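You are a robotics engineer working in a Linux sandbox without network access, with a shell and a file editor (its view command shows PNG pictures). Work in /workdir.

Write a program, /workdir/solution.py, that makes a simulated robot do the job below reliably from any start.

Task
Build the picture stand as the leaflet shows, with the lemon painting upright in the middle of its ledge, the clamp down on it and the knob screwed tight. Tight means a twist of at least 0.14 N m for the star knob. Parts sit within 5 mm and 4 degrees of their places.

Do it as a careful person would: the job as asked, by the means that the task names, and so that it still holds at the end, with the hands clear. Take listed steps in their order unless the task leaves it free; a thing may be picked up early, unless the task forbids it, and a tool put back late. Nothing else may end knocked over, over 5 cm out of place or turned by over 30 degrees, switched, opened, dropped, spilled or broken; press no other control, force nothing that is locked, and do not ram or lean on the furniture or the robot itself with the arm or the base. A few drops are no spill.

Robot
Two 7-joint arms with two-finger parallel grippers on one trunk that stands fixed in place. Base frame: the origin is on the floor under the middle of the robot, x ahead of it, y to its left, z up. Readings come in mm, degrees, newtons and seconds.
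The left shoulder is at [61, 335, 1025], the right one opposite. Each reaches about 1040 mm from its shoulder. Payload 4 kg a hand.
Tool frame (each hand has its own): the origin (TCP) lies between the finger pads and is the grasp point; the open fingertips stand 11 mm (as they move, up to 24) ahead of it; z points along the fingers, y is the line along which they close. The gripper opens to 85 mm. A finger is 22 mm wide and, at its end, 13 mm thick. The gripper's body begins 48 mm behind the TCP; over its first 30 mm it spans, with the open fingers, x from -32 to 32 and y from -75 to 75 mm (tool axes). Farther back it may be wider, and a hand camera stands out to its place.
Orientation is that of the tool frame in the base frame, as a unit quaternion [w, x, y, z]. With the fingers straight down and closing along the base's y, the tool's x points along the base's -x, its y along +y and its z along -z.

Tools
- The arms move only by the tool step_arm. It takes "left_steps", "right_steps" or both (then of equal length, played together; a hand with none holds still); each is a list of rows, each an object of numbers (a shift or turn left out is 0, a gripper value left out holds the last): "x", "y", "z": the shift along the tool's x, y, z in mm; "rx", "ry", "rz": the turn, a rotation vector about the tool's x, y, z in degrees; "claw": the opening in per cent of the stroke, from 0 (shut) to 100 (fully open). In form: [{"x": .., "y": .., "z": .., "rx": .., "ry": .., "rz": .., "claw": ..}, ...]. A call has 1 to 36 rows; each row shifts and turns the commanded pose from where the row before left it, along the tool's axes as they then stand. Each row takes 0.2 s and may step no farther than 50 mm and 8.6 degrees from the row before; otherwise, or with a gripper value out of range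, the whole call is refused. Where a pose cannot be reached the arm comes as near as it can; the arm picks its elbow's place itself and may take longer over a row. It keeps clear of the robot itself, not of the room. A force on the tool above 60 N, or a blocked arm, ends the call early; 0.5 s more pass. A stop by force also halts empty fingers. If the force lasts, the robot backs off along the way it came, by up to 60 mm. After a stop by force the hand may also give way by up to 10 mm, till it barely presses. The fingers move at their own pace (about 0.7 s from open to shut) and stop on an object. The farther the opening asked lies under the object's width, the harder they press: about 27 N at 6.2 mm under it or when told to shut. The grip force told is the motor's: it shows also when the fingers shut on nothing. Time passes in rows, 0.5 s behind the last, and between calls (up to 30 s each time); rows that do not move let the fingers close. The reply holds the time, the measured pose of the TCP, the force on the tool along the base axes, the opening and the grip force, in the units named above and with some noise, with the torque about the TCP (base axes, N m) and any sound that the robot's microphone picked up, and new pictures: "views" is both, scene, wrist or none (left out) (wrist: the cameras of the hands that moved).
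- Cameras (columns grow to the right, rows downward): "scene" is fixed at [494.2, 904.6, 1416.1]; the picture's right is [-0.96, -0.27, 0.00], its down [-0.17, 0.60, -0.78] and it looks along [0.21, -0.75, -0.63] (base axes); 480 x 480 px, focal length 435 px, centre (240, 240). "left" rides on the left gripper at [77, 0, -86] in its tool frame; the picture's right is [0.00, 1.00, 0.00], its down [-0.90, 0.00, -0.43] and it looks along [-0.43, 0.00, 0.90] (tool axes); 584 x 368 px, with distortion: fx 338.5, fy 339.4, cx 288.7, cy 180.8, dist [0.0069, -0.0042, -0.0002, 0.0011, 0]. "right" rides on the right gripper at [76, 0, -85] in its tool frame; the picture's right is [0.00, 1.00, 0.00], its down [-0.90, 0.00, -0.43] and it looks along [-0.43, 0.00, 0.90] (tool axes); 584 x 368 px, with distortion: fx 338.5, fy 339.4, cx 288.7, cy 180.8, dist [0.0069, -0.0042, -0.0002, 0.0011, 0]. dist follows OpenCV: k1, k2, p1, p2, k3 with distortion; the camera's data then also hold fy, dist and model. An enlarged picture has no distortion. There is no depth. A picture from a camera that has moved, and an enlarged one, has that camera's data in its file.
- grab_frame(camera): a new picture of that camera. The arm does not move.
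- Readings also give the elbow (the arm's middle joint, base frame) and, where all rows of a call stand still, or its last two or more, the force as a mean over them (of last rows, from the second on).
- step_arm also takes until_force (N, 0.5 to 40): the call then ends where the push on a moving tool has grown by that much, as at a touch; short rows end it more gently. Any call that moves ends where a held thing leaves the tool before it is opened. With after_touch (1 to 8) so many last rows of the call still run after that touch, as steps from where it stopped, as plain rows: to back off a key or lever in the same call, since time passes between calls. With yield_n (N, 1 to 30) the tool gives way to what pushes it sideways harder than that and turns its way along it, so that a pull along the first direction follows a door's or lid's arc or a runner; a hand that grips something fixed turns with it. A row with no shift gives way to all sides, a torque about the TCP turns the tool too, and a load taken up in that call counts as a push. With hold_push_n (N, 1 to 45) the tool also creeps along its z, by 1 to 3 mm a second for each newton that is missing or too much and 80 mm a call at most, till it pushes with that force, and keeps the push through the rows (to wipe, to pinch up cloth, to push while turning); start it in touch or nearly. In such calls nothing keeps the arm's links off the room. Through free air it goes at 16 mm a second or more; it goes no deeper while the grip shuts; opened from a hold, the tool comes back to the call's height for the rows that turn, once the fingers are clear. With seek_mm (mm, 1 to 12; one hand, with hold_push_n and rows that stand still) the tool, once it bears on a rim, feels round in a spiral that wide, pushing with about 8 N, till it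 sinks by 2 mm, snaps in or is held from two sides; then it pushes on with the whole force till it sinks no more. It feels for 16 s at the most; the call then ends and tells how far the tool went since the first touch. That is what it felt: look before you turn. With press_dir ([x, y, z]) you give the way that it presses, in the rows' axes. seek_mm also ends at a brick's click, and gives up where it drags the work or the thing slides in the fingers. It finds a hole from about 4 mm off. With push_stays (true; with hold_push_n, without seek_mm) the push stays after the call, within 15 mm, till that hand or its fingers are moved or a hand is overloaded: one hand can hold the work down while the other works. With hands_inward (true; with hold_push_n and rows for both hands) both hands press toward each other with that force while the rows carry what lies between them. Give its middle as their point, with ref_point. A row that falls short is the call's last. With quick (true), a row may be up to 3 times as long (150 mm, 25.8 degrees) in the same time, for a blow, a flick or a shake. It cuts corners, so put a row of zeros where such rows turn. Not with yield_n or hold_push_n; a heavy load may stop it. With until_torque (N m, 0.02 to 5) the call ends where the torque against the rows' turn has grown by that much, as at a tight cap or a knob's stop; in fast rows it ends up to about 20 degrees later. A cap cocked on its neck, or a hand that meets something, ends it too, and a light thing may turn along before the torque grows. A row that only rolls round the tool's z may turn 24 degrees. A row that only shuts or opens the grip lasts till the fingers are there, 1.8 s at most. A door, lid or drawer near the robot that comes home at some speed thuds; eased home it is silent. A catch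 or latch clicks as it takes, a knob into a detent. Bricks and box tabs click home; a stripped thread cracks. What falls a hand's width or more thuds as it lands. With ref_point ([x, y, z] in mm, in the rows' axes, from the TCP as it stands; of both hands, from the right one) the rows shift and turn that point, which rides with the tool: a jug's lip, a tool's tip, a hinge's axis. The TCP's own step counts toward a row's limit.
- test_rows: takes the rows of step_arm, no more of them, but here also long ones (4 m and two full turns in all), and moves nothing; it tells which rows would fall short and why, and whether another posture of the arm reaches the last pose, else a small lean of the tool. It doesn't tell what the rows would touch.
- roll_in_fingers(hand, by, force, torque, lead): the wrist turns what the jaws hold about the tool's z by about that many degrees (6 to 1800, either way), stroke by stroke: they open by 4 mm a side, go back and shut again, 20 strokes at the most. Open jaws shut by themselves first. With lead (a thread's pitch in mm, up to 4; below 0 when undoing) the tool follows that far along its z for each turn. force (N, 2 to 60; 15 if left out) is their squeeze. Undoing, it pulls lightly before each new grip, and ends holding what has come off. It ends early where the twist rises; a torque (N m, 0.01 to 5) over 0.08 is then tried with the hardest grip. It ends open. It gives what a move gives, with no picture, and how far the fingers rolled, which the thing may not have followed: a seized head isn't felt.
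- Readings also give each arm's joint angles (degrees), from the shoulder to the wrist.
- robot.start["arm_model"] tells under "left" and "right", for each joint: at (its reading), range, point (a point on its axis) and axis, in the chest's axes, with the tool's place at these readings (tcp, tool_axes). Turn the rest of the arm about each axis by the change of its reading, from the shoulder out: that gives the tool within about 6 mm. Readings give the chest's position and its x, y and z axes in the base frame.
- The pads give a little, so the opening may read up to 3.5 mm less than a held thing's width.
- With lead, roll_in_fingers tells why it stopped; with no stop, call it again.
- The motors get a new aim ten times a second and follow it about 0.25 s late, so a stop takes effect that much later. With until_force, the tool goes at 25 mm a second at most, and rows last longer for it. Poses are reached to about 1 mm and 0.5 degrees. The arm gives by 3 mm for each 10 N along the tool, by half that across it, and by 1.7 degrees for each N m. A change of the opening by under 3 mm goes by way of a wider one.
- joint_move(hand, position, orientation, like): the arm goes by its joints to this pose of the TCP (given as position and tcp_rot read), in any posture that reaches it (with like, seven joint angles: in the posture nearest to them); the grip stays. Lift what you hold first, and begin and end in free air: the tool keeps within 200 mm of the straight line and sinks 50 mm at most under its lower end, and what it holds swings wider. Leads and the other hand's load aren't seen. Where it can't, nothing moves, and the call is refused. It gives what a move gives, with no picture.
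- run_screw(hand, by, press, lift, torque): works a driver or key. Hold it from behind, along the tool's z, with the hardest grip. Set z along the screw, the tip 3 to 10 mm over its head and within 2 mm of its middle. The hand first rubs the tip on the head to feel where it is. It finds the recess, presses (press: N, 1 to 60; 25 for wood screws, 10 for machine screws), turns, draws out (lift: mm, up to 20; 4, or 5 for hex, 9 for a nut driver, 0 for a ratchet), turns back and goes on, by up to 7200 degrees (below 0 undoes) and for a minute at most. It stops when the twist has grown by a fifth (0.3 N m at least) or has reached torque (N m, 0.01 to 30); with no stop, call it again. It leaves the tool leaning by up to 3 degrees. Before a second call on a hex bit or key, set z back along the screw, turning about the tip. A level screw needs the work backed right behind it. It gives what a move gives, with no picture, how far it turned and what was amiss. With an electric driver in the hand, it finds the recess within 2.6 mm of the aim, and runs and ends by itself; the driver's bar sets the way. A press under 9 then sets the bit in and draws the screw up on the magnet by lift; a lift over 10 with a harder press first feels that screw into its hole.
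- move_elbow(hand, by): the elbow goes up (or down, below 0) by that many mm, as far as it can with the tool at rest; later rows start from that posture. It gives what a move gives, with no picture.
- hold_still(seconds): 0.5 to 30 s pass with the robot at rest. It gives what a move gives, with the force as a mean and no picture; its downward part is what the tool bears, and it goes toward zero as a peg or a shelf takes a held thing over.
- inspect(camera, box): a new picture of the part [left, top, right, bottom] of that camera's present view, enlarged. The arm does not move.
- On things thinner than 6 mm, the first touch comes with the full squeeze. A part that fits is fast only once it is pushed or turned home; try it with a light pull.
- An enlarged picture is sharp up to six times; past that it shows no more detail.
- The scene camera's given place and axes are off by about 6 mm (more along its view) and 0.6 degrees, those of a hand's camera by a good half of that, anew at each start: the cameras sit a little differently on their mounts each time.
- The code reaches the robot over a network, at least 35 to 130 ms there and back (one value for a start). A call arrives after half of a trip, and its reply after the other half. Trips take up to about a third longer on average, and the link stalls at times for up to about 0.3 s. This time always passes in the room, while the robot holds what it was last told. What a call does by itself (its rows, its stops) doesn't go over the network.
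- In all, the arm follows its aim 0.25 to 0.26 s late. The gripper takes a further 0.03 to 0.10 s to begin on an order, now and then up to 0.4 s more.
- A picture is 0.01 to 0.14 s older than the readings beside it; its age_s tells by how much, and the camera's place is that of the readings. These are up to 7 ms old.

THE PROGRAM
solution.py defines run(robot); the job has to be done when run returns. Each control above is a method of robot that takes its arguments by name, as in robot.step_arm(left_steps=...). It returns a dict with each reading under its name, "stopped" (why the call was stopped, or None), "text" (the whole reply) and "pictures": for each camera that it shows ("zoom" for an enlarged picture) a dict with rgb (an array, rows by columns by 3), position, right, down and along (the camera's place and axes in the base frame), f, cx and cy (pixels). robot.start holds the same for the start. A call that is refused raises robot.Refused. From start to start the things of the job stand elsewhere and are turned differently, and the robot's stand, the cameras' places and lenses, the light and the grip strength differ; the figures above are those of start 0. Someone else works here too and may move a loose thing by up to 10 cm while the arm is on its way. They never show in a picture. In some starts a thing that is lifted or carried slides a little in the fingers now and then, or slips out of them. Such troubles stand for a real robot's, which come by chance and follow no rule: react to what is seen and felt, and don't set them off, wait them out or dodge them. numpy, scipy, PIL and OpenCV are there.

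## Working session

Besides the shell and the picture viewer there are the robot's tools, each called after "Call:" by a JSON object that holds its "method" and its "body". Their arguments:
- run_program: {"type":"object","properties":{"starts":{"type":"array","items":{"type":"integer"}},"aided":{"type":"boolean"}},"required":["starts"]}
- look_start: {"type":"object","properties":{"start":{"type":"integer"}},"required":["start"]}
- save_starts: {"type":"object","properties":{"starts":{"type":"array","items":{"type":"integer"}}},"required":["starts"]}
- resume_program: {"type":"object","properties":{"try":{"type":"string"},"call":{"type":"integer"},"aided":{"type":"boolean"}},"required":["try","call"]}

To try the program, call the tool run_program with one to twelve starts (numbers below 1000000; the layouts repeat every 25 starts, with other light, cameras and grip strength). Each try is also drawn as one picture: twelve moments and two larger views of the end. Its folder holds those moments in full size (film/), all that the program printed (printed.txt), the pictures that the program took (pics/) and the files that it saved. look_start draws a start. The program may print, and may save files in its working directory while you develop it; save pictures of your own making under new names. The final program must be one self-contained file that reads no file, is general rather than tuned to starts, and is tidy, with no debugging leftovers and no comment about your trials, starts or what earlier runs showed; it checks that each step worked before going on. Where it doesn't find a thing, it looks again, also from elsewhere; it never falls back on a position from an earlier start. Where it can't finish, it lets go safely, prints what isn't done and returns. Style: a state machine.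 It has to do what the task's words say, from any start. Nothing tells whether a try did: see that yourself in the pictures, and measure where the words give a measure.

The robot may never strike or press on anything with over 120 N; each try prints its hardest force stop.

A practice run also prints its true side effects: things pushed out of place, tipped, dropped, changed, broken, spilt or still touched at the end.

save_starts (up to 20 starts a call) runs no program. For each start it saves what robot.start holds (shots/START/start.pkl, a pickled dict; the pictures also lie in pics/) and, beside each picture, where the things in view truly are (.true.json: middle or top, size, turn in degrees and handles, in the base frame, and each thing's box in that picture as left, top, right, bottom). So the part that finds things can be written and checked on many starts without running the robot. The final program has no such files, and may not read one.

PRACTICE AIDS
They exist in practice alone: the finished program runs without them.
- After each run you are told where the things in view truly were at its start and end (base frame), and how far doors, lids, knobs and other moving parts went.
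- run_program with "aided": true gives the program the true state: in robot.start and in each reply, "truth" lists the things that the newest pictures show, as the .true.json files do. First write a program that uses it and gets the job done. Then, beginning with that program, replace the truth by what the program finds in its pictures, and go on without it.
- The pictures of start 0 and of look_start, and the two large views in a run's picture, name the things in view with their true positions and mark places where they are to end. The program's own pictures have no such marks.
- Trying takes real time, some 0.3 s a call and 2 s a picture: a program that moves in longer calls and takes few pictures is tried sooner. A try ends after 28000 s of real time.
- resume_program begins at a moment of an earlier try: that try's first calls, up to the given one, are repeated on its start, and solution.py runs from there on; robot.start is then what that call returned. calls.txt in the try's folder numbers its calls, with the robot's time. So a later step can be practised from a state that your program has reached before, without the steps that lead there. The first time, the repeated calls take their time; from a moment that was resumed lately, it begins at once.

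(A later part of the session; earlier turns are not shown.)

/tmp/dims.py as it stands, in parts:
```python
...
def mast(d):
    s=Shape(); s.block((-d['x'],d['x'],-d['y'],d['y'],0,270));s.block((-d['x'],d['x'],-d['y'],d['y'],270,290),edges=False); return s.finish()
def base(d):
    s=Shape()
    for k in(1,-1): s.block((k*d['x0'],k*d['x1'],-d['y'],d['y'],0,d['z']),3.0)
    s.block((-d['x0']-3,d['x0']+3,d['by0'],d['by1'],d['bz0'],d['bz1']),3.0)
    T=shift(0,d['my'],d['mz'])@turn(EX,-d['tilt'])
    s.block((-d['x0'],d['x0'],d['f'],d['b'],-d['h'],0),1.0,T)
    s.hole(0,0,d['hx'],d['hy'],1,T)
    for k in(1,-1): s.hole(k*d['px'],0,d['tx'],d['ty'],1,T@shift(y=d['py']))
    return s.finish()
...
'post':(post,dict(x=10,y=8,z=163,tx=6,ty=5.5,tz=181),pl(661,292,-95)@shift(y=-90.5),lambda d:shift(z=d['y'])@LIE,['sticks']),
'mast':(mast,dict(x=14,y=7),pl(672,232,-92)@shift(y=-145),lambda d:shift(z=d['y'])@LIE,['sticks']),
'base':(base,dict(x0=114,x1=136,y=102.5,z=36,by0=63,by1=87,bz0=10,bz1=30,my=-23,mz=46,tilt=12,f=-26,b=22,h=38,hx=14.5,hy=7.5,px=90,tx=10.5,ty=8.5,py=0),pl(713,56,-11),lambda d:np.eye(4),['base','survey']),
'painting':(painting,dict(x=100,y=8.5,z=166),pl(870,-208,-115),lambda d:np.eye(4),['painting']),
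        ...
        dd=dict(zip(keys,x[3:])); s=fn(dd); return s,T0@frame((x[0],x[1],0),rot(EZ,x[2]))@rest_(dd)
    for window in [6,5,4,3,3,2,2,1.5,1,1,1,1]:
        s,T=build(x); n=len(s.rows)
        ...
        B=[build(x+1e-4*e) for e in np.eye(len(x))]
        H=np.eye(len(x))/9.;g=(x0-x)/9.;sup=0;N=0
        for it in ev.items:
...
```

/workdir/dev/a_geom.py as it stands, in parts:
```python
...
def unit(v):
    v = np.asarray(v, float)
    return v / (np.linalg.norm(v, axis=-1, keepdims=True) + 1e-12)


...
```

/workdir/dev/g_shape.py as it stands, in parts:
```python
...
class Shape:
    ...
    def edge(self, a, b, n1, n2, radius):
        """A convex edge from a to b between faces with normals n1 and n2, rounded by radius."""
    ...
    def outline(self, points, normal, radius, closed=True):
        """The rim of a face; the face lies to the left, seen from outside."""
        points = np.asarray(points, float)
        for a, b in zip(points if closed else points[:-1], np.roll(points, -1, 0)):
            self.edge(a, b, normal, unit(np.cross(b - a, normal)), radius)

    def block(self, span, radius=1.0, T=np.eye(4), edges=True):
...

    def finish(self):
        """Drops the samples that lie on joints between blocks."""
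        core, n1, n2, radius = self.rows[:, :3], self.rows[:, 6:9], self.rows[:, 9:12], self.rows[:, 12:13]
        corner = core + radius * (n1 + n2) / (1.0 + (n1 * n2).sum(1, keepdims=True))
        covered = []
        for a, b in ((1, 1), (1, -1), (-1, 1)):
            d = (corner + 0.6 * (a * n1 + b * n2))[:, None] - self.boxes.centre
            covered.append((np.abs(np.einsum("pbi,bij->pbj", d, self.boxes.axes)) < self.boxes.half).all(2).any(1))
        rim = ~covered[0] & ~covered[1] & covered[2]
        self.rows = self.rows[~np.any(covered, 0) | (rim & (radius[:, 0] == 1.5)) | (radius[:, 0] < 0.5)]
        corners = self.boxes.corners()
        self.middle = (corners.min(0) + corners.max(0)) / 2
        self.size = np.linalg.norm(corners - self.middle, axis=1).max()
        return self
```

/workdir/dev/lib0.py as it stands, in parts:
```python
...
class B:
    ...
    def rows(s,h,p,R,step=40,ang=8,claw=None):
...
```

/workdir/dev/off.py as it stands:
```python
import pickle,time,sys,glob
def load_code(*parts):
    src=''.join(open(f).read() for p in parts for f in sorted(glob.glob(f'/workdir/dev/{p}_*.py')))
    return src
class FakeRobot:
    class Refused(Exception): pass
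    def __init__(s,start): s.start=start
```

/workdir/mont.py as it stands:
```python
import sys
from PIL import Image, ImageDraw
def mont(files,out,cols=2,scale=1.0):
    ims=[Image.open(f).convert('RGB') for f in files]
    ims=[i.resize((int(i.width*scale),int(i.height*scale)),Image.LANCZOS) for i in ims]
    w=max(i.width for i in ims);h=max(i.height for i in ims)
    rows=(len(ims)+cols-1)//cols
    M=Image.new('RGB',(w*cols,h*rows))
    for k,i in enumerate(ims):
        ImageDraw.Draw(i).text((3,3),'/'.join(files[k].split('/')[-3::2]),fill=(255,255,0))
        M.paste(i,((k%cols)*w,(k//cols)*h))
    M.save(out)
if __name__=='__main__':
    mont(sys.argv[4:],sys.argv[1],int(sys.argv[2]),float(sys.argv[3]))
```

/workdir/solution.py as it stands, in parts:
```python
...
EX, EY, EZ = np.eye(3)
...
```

View /tmp/m.png

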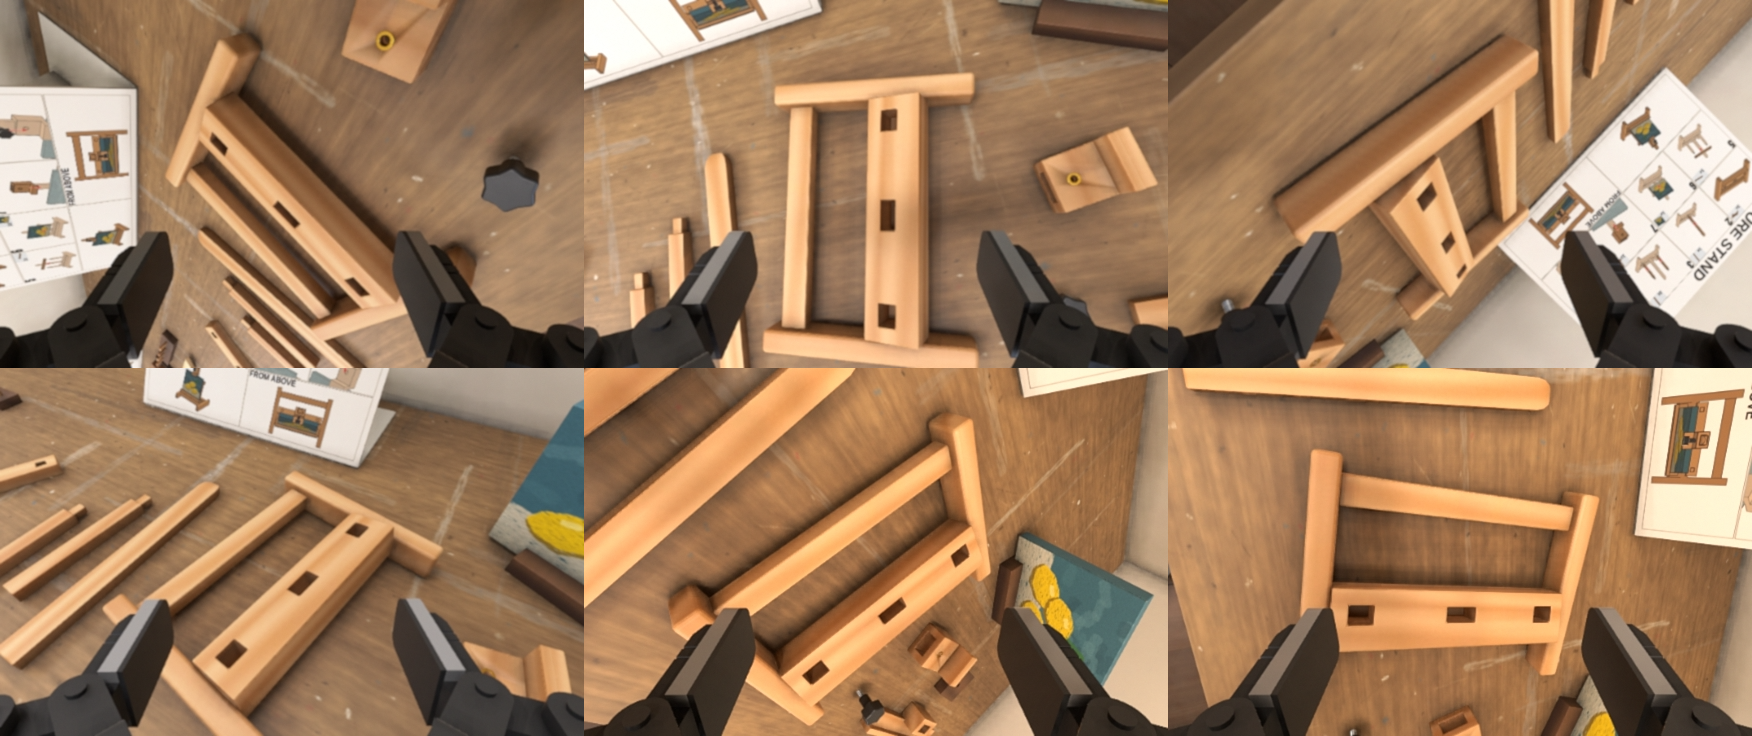

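```bash
cd /workdir; python3 - <<'E'
s=open('/tmp/dims.py').read()
s=s.replace("for k in(1,-1): s.block((k*d['x0'],k*d['x1'],-d['y'],d['y'],0,d['z']),3.0)","for k in(1,-1): s.block((k*d['x0'],k*d['x1'],-d['y'],d['y'],d['z0'],d['z']),3.0)")
s=s.replace("s.block((-d['x0'],d['x0'],d['f'],d['b'],-d['h'],0),1.0,T)","s.block((-d['bx'],d['bx'],d['f'],d['b'],-d['h'],0),1.0,T)")
s=s.replace("dict(x0=114,x1=136,y=102.5,z=36,by0=63,by1=87,bz0=10,bz1=30,my=-23,mz=46,tilt=12,f=-26,b=22,h=38,hx=14.5,hy=7.5,px=90,tx=10.5,ty=8.5,py=0)","dict(x0=114.4,x1=135.6,y=102.3,z=38,z0=3,bx=116,by0=62.4,by1=87.4,bz0=9.6,bz1=29,my=-22.5,mz=46,tilt=12,f=-30,b=22,h=34,hx=14.5,hy=7.5,px=90,tx=10.5,ty=8.5,py=0)")
s=s.replace("[6,5,4,3,3,2,2,1.5,1,1,1,1]","[4,3,3,2,2,1.5,1,1]")
open('/tmp/dims.py','w').write(s)
E
time python3 /tmp/dims.py base; python3 mont.py /tmp/m.png 2 1.4 runs/003_start0/pics/00[3-6]_zoom.png
```

```text
base support 0.74 [-0.5  -0.05 -0.26] {'x0': 114.33, 'x1': 135.55, 'y': 102.0, 'z': 37.78, 'z0': 3.83, 'bx': 113.71, 'by0': 62.42, 'by1': 87.34, 'bz0': 9.56, 'bz1': 28.87, 'my': -22.54, 'mz': 45.76, 'tilt': 11.9, 'f': -30.0, 'b': 21.89, 'h': 33.6, 'hx': 13.97, 'hy': 6.92, 'px': 89.93, 'tx': 9.89, 'ty': 7.92, 'py': -0.02}
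real	0m51.882s
user	0m57.231s
sys	0m0.564s
```

View /tmp/base.png

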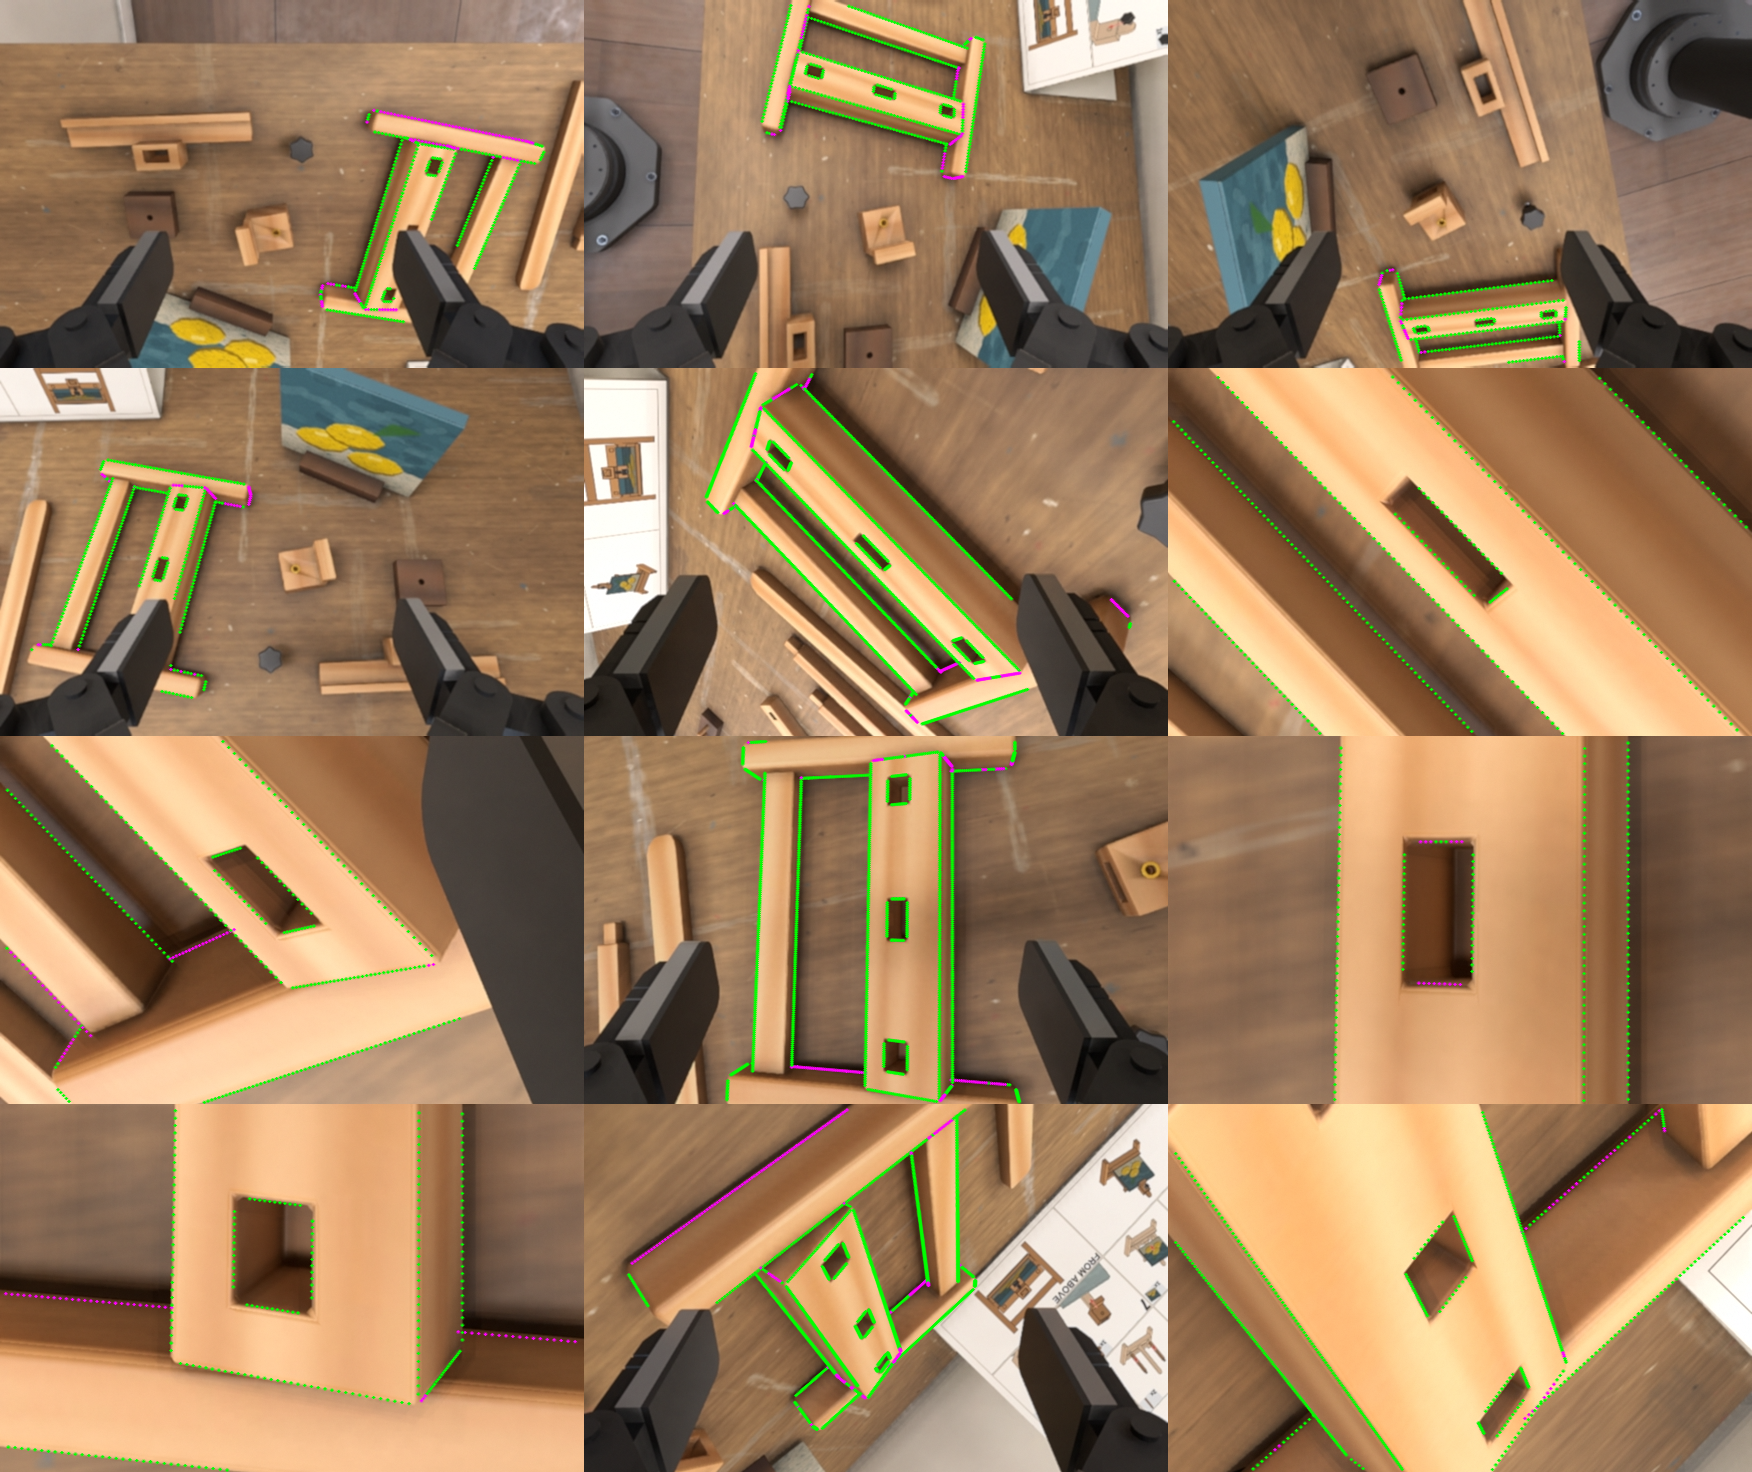

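View /tmp/m.png

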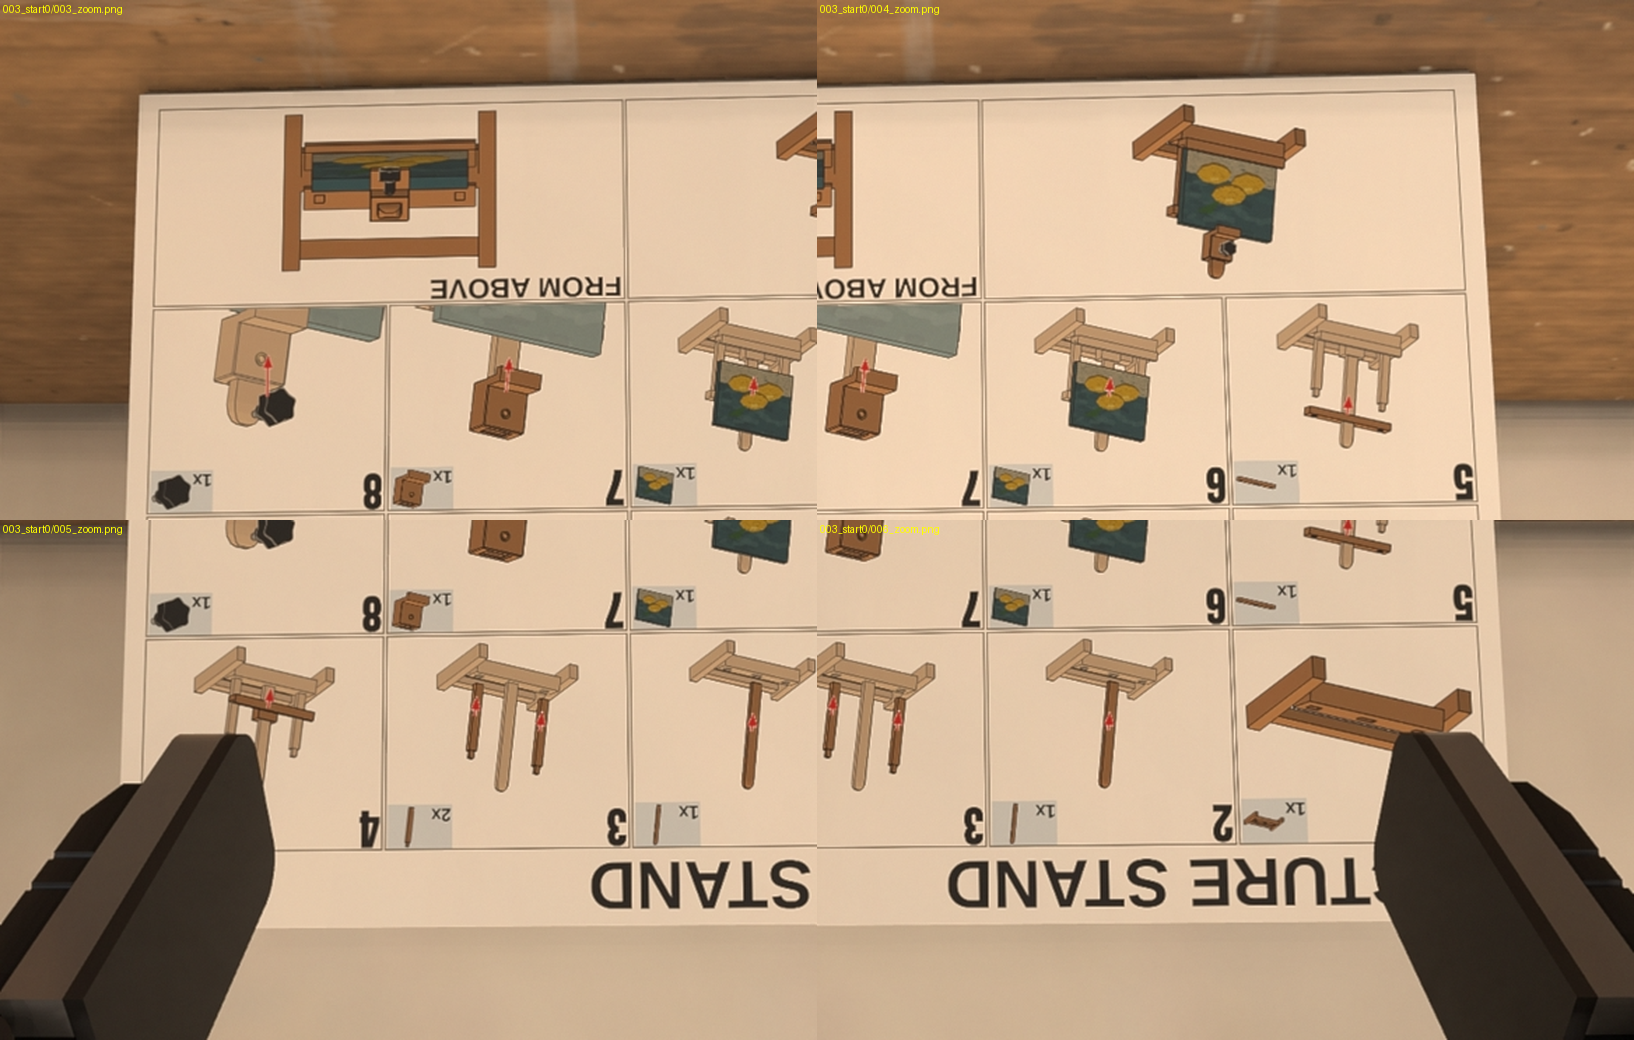

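```bash
cd /workdir; python3 - <<'E'
import pickle,cv2,numpy as np
D=pickle.load(open('runs/007_start0/log.pkl','rb'));L=D['log']
print(D['start']['arm_model']['left']['range'])
ims=[]
for l in L:
    if l['name']=='sticks': ims.append(l['zooms'][1]['rgb'][:368])
for l in L:
    if l['name']=='painting': ims.append(l['zooms'][0]['rgb'][:368])
for l in L:
    if l['name']=='knob': ims.append(l['zooms'][0]['rgb'][:368])
for l in L:
    if l['name']=='clamp': ims.append(l['zooms'][0]['rgb'][:368])
ims=ims[:12];ims+=[ims[0]*0]*(-len(ims)%3)
cv2.imwrite('/tmp/m.png',np.concatenate([np.concatenate(ims[i:i+3],1) for i in range(0,len(ims),3)])[...,::-1])
E
python3 mont.py /tmp/m2.png 4 0.85 shots/{0,1,2,3,4,5,6,7,8,9,10,11}/pics/000_scene.png
```

```text
[[-175.0, 175.0], [-126.0, 126.0], [-175.0, 175.0], [2.0, 145.0], [-175.0, 175.0], [-117.0, 117.0], [-175.0, 175.0]]
```

View /tmp/m.png

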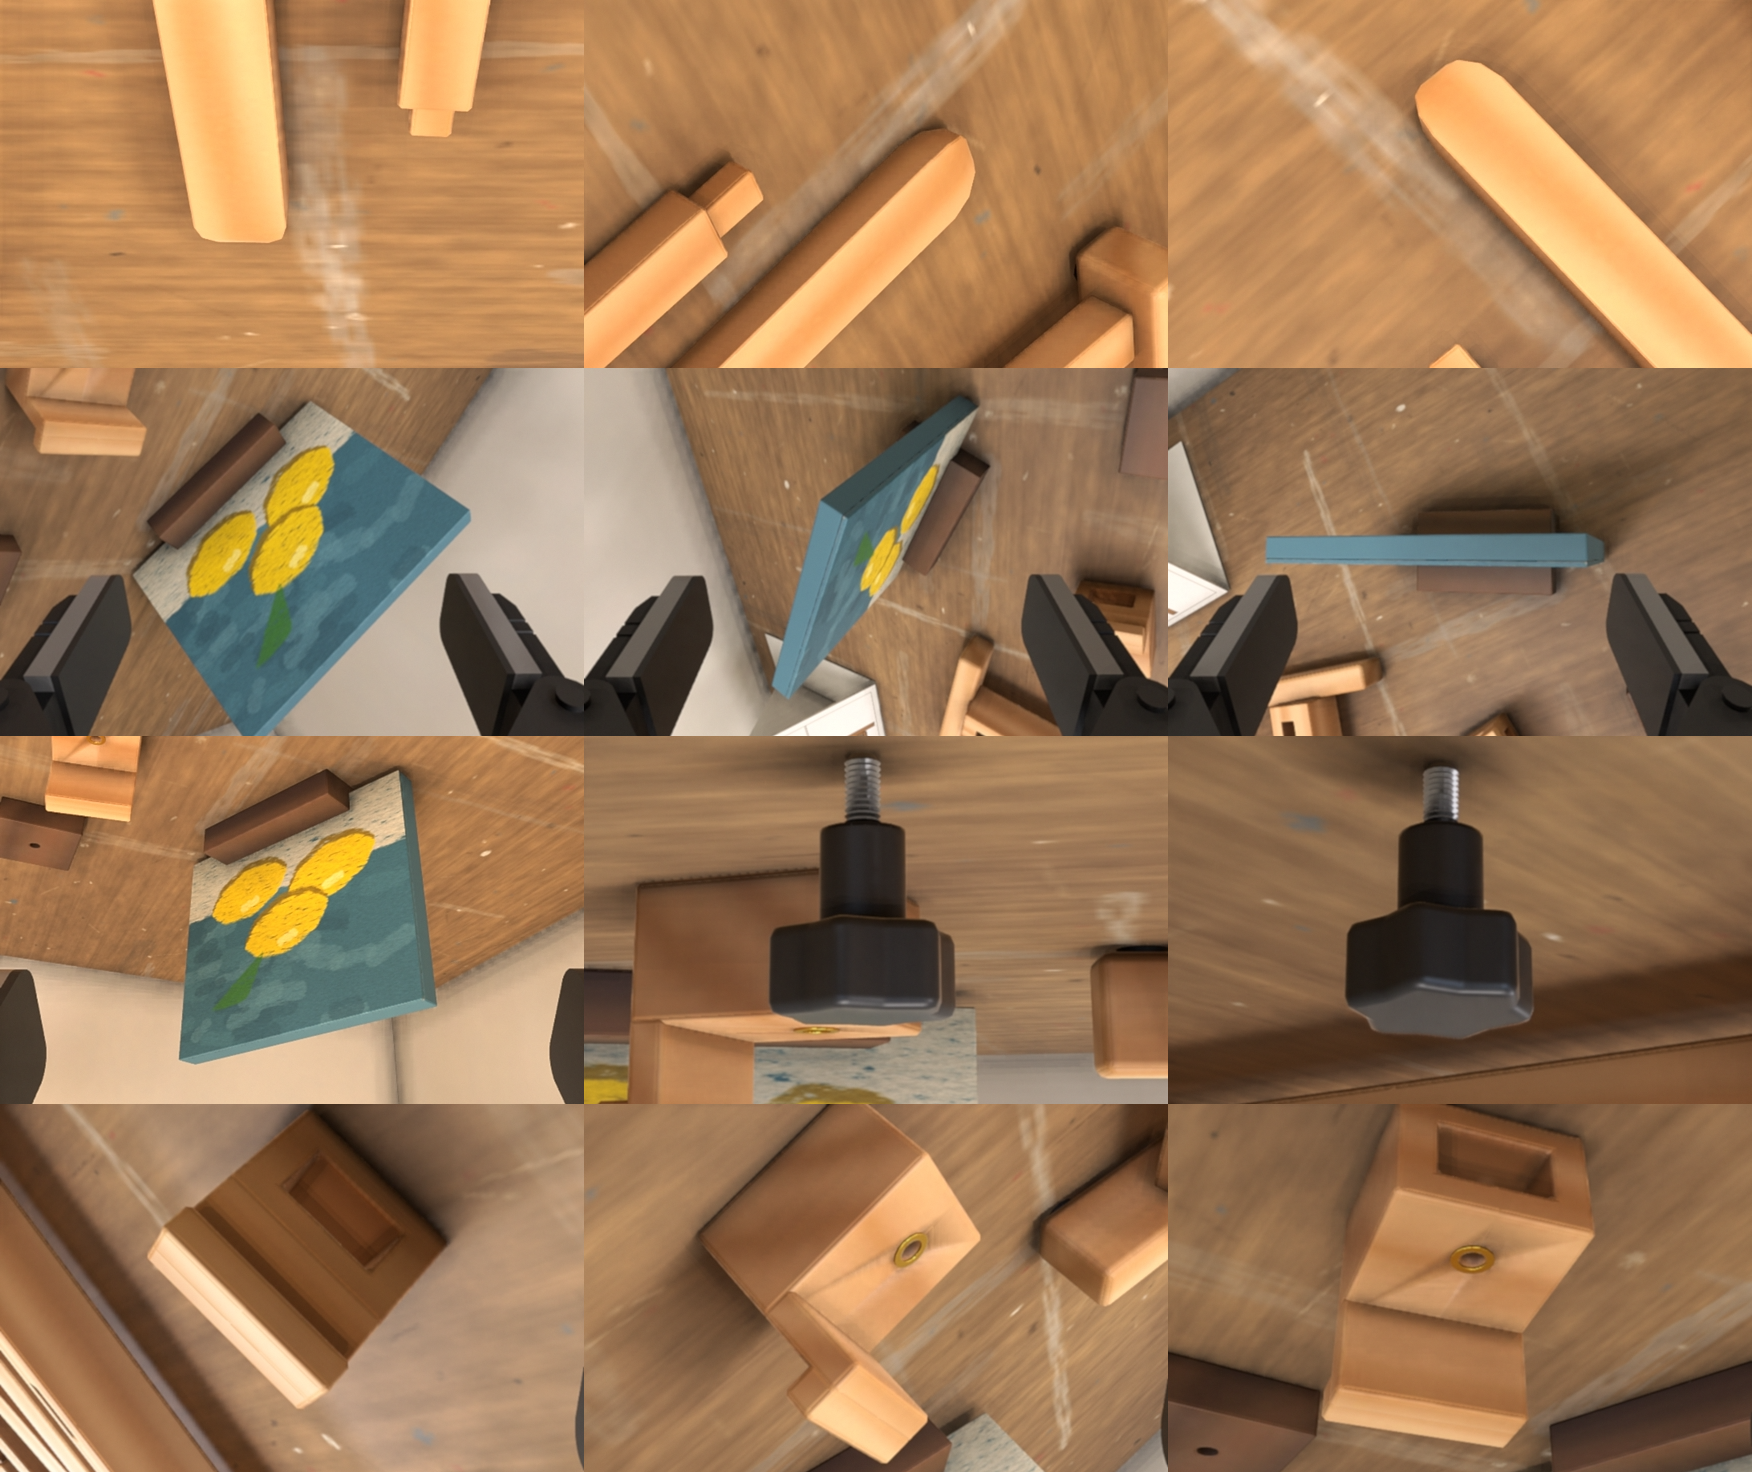

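View /tmp/m2.png

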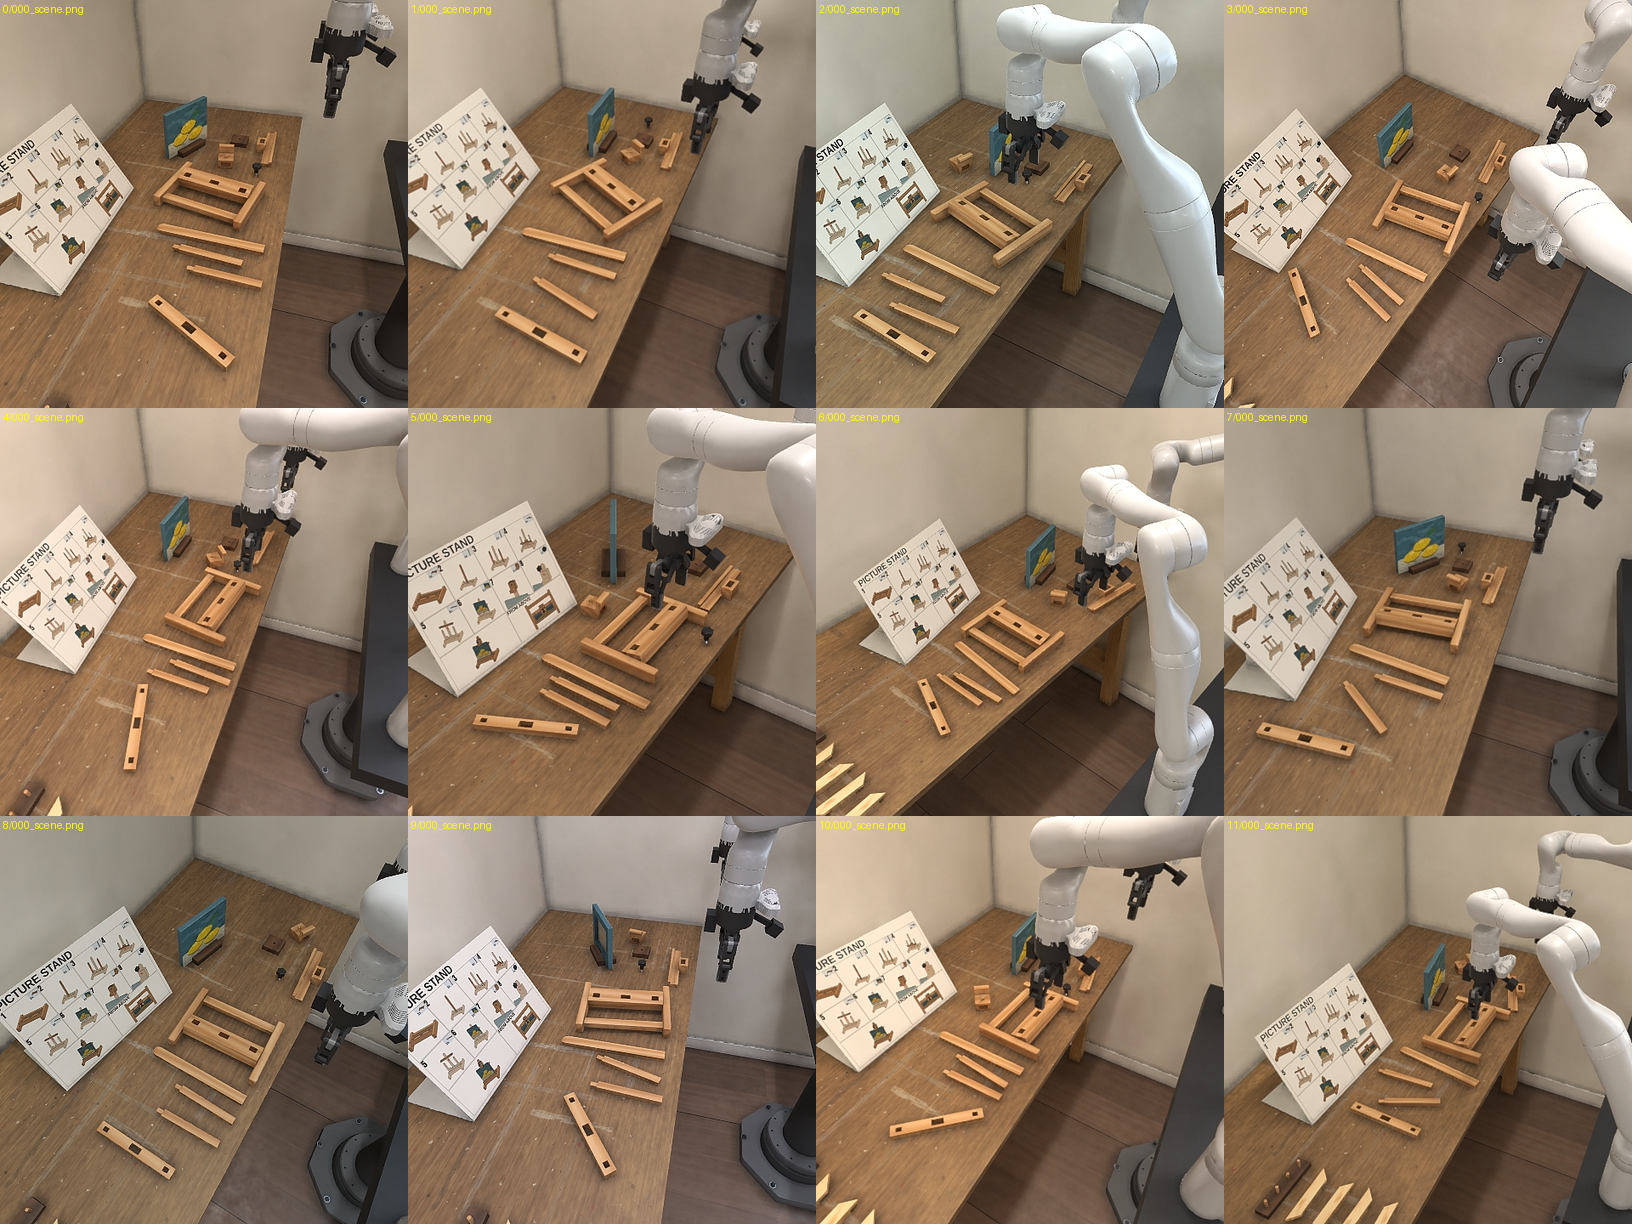

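```bash
cd /workdir; python3 - <<'E'
s=open('dev/g_shape.py').read()
s=s.replace('''    def finish(self):''','''    def taper(self, levels):
        """A tip whose section goes through the levels (z, half width, half thickness)."""
        for (z0, x0, y0), (z1, x1, y1) in zip(levels, levels[1:]):
            self.block((-x1, x1, -y1, y1, z0, z1), edges=False)
            for s, t in itertools.product((-1, 1), repeat=2):
                self.edge((s * x0, t * y0, z0), (s * x1, t * y1, z1),
                          unit((s * (z1 - z0), 0, x0 - x1)), unit((0, t * (z1 - z0), y0 - y1)), 0.4)
        self.outline([(x1, y1, z1), (-x1, y1, z1), (-x1, -y1, z1), (x1, -y1, z1)], EZ, 0.4)

    def finish(self):''')
open('dev/g_shape.py','w').write(s)
s=open('/tmp/dims.py').read()
s=s.replace("s.block((-d['x'],d['x'],-d['y'],d['y'],0,270));s.block((-d['x'],d['x'],-d['y'],d['y'],270,290),edges=False); return s.finish()",
"s.block((-d['x'],d['x'],-d['y'],d['y'],0,d['z0'])); s.rows=s.rows[s.rows[:,2]<d['z0']-1.2];s.taper([(d['z0'],d['x'],d['y']),(d['z1'],d['x1'],d['y1']),(d['z2'],d['x2'],d['y2'])]); return s.finish()")
s=s.replace("dict(x=14,y=7)","dict(x=14,y=7,z0=274,z1=285,x1=12,y1=5.5,z2=290,x2=7.5,y2=3.5)")
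s=s.replace("[4,3,3,2,2,1.5,1,1]","[4,3,3,2,2,1.5,1.5,1.5,1,1,1,1,1,1]").replace("H=np.eye(len(x))/9.;g=(x0-x)/9.","H=np.eye(len(x))/9.;g=(x0-x)/9.")
open('/tmp/dims.py','w').write(s)
E
time python3 /tmp/dims.py mast
```

```text
mast support 0.68 [0.54 0.12 0.03] {'x': 14.11, 'y': 6.89, 'z0': 272.68, 'z1': 282.54, 'x1': 12.34, 'y1': 5.41, 'z2': 289.13, 'x2': 7.54, 'y2': 3.56}
real	0m5.544s
user	0m5.449s
sys	0m0.253s
```

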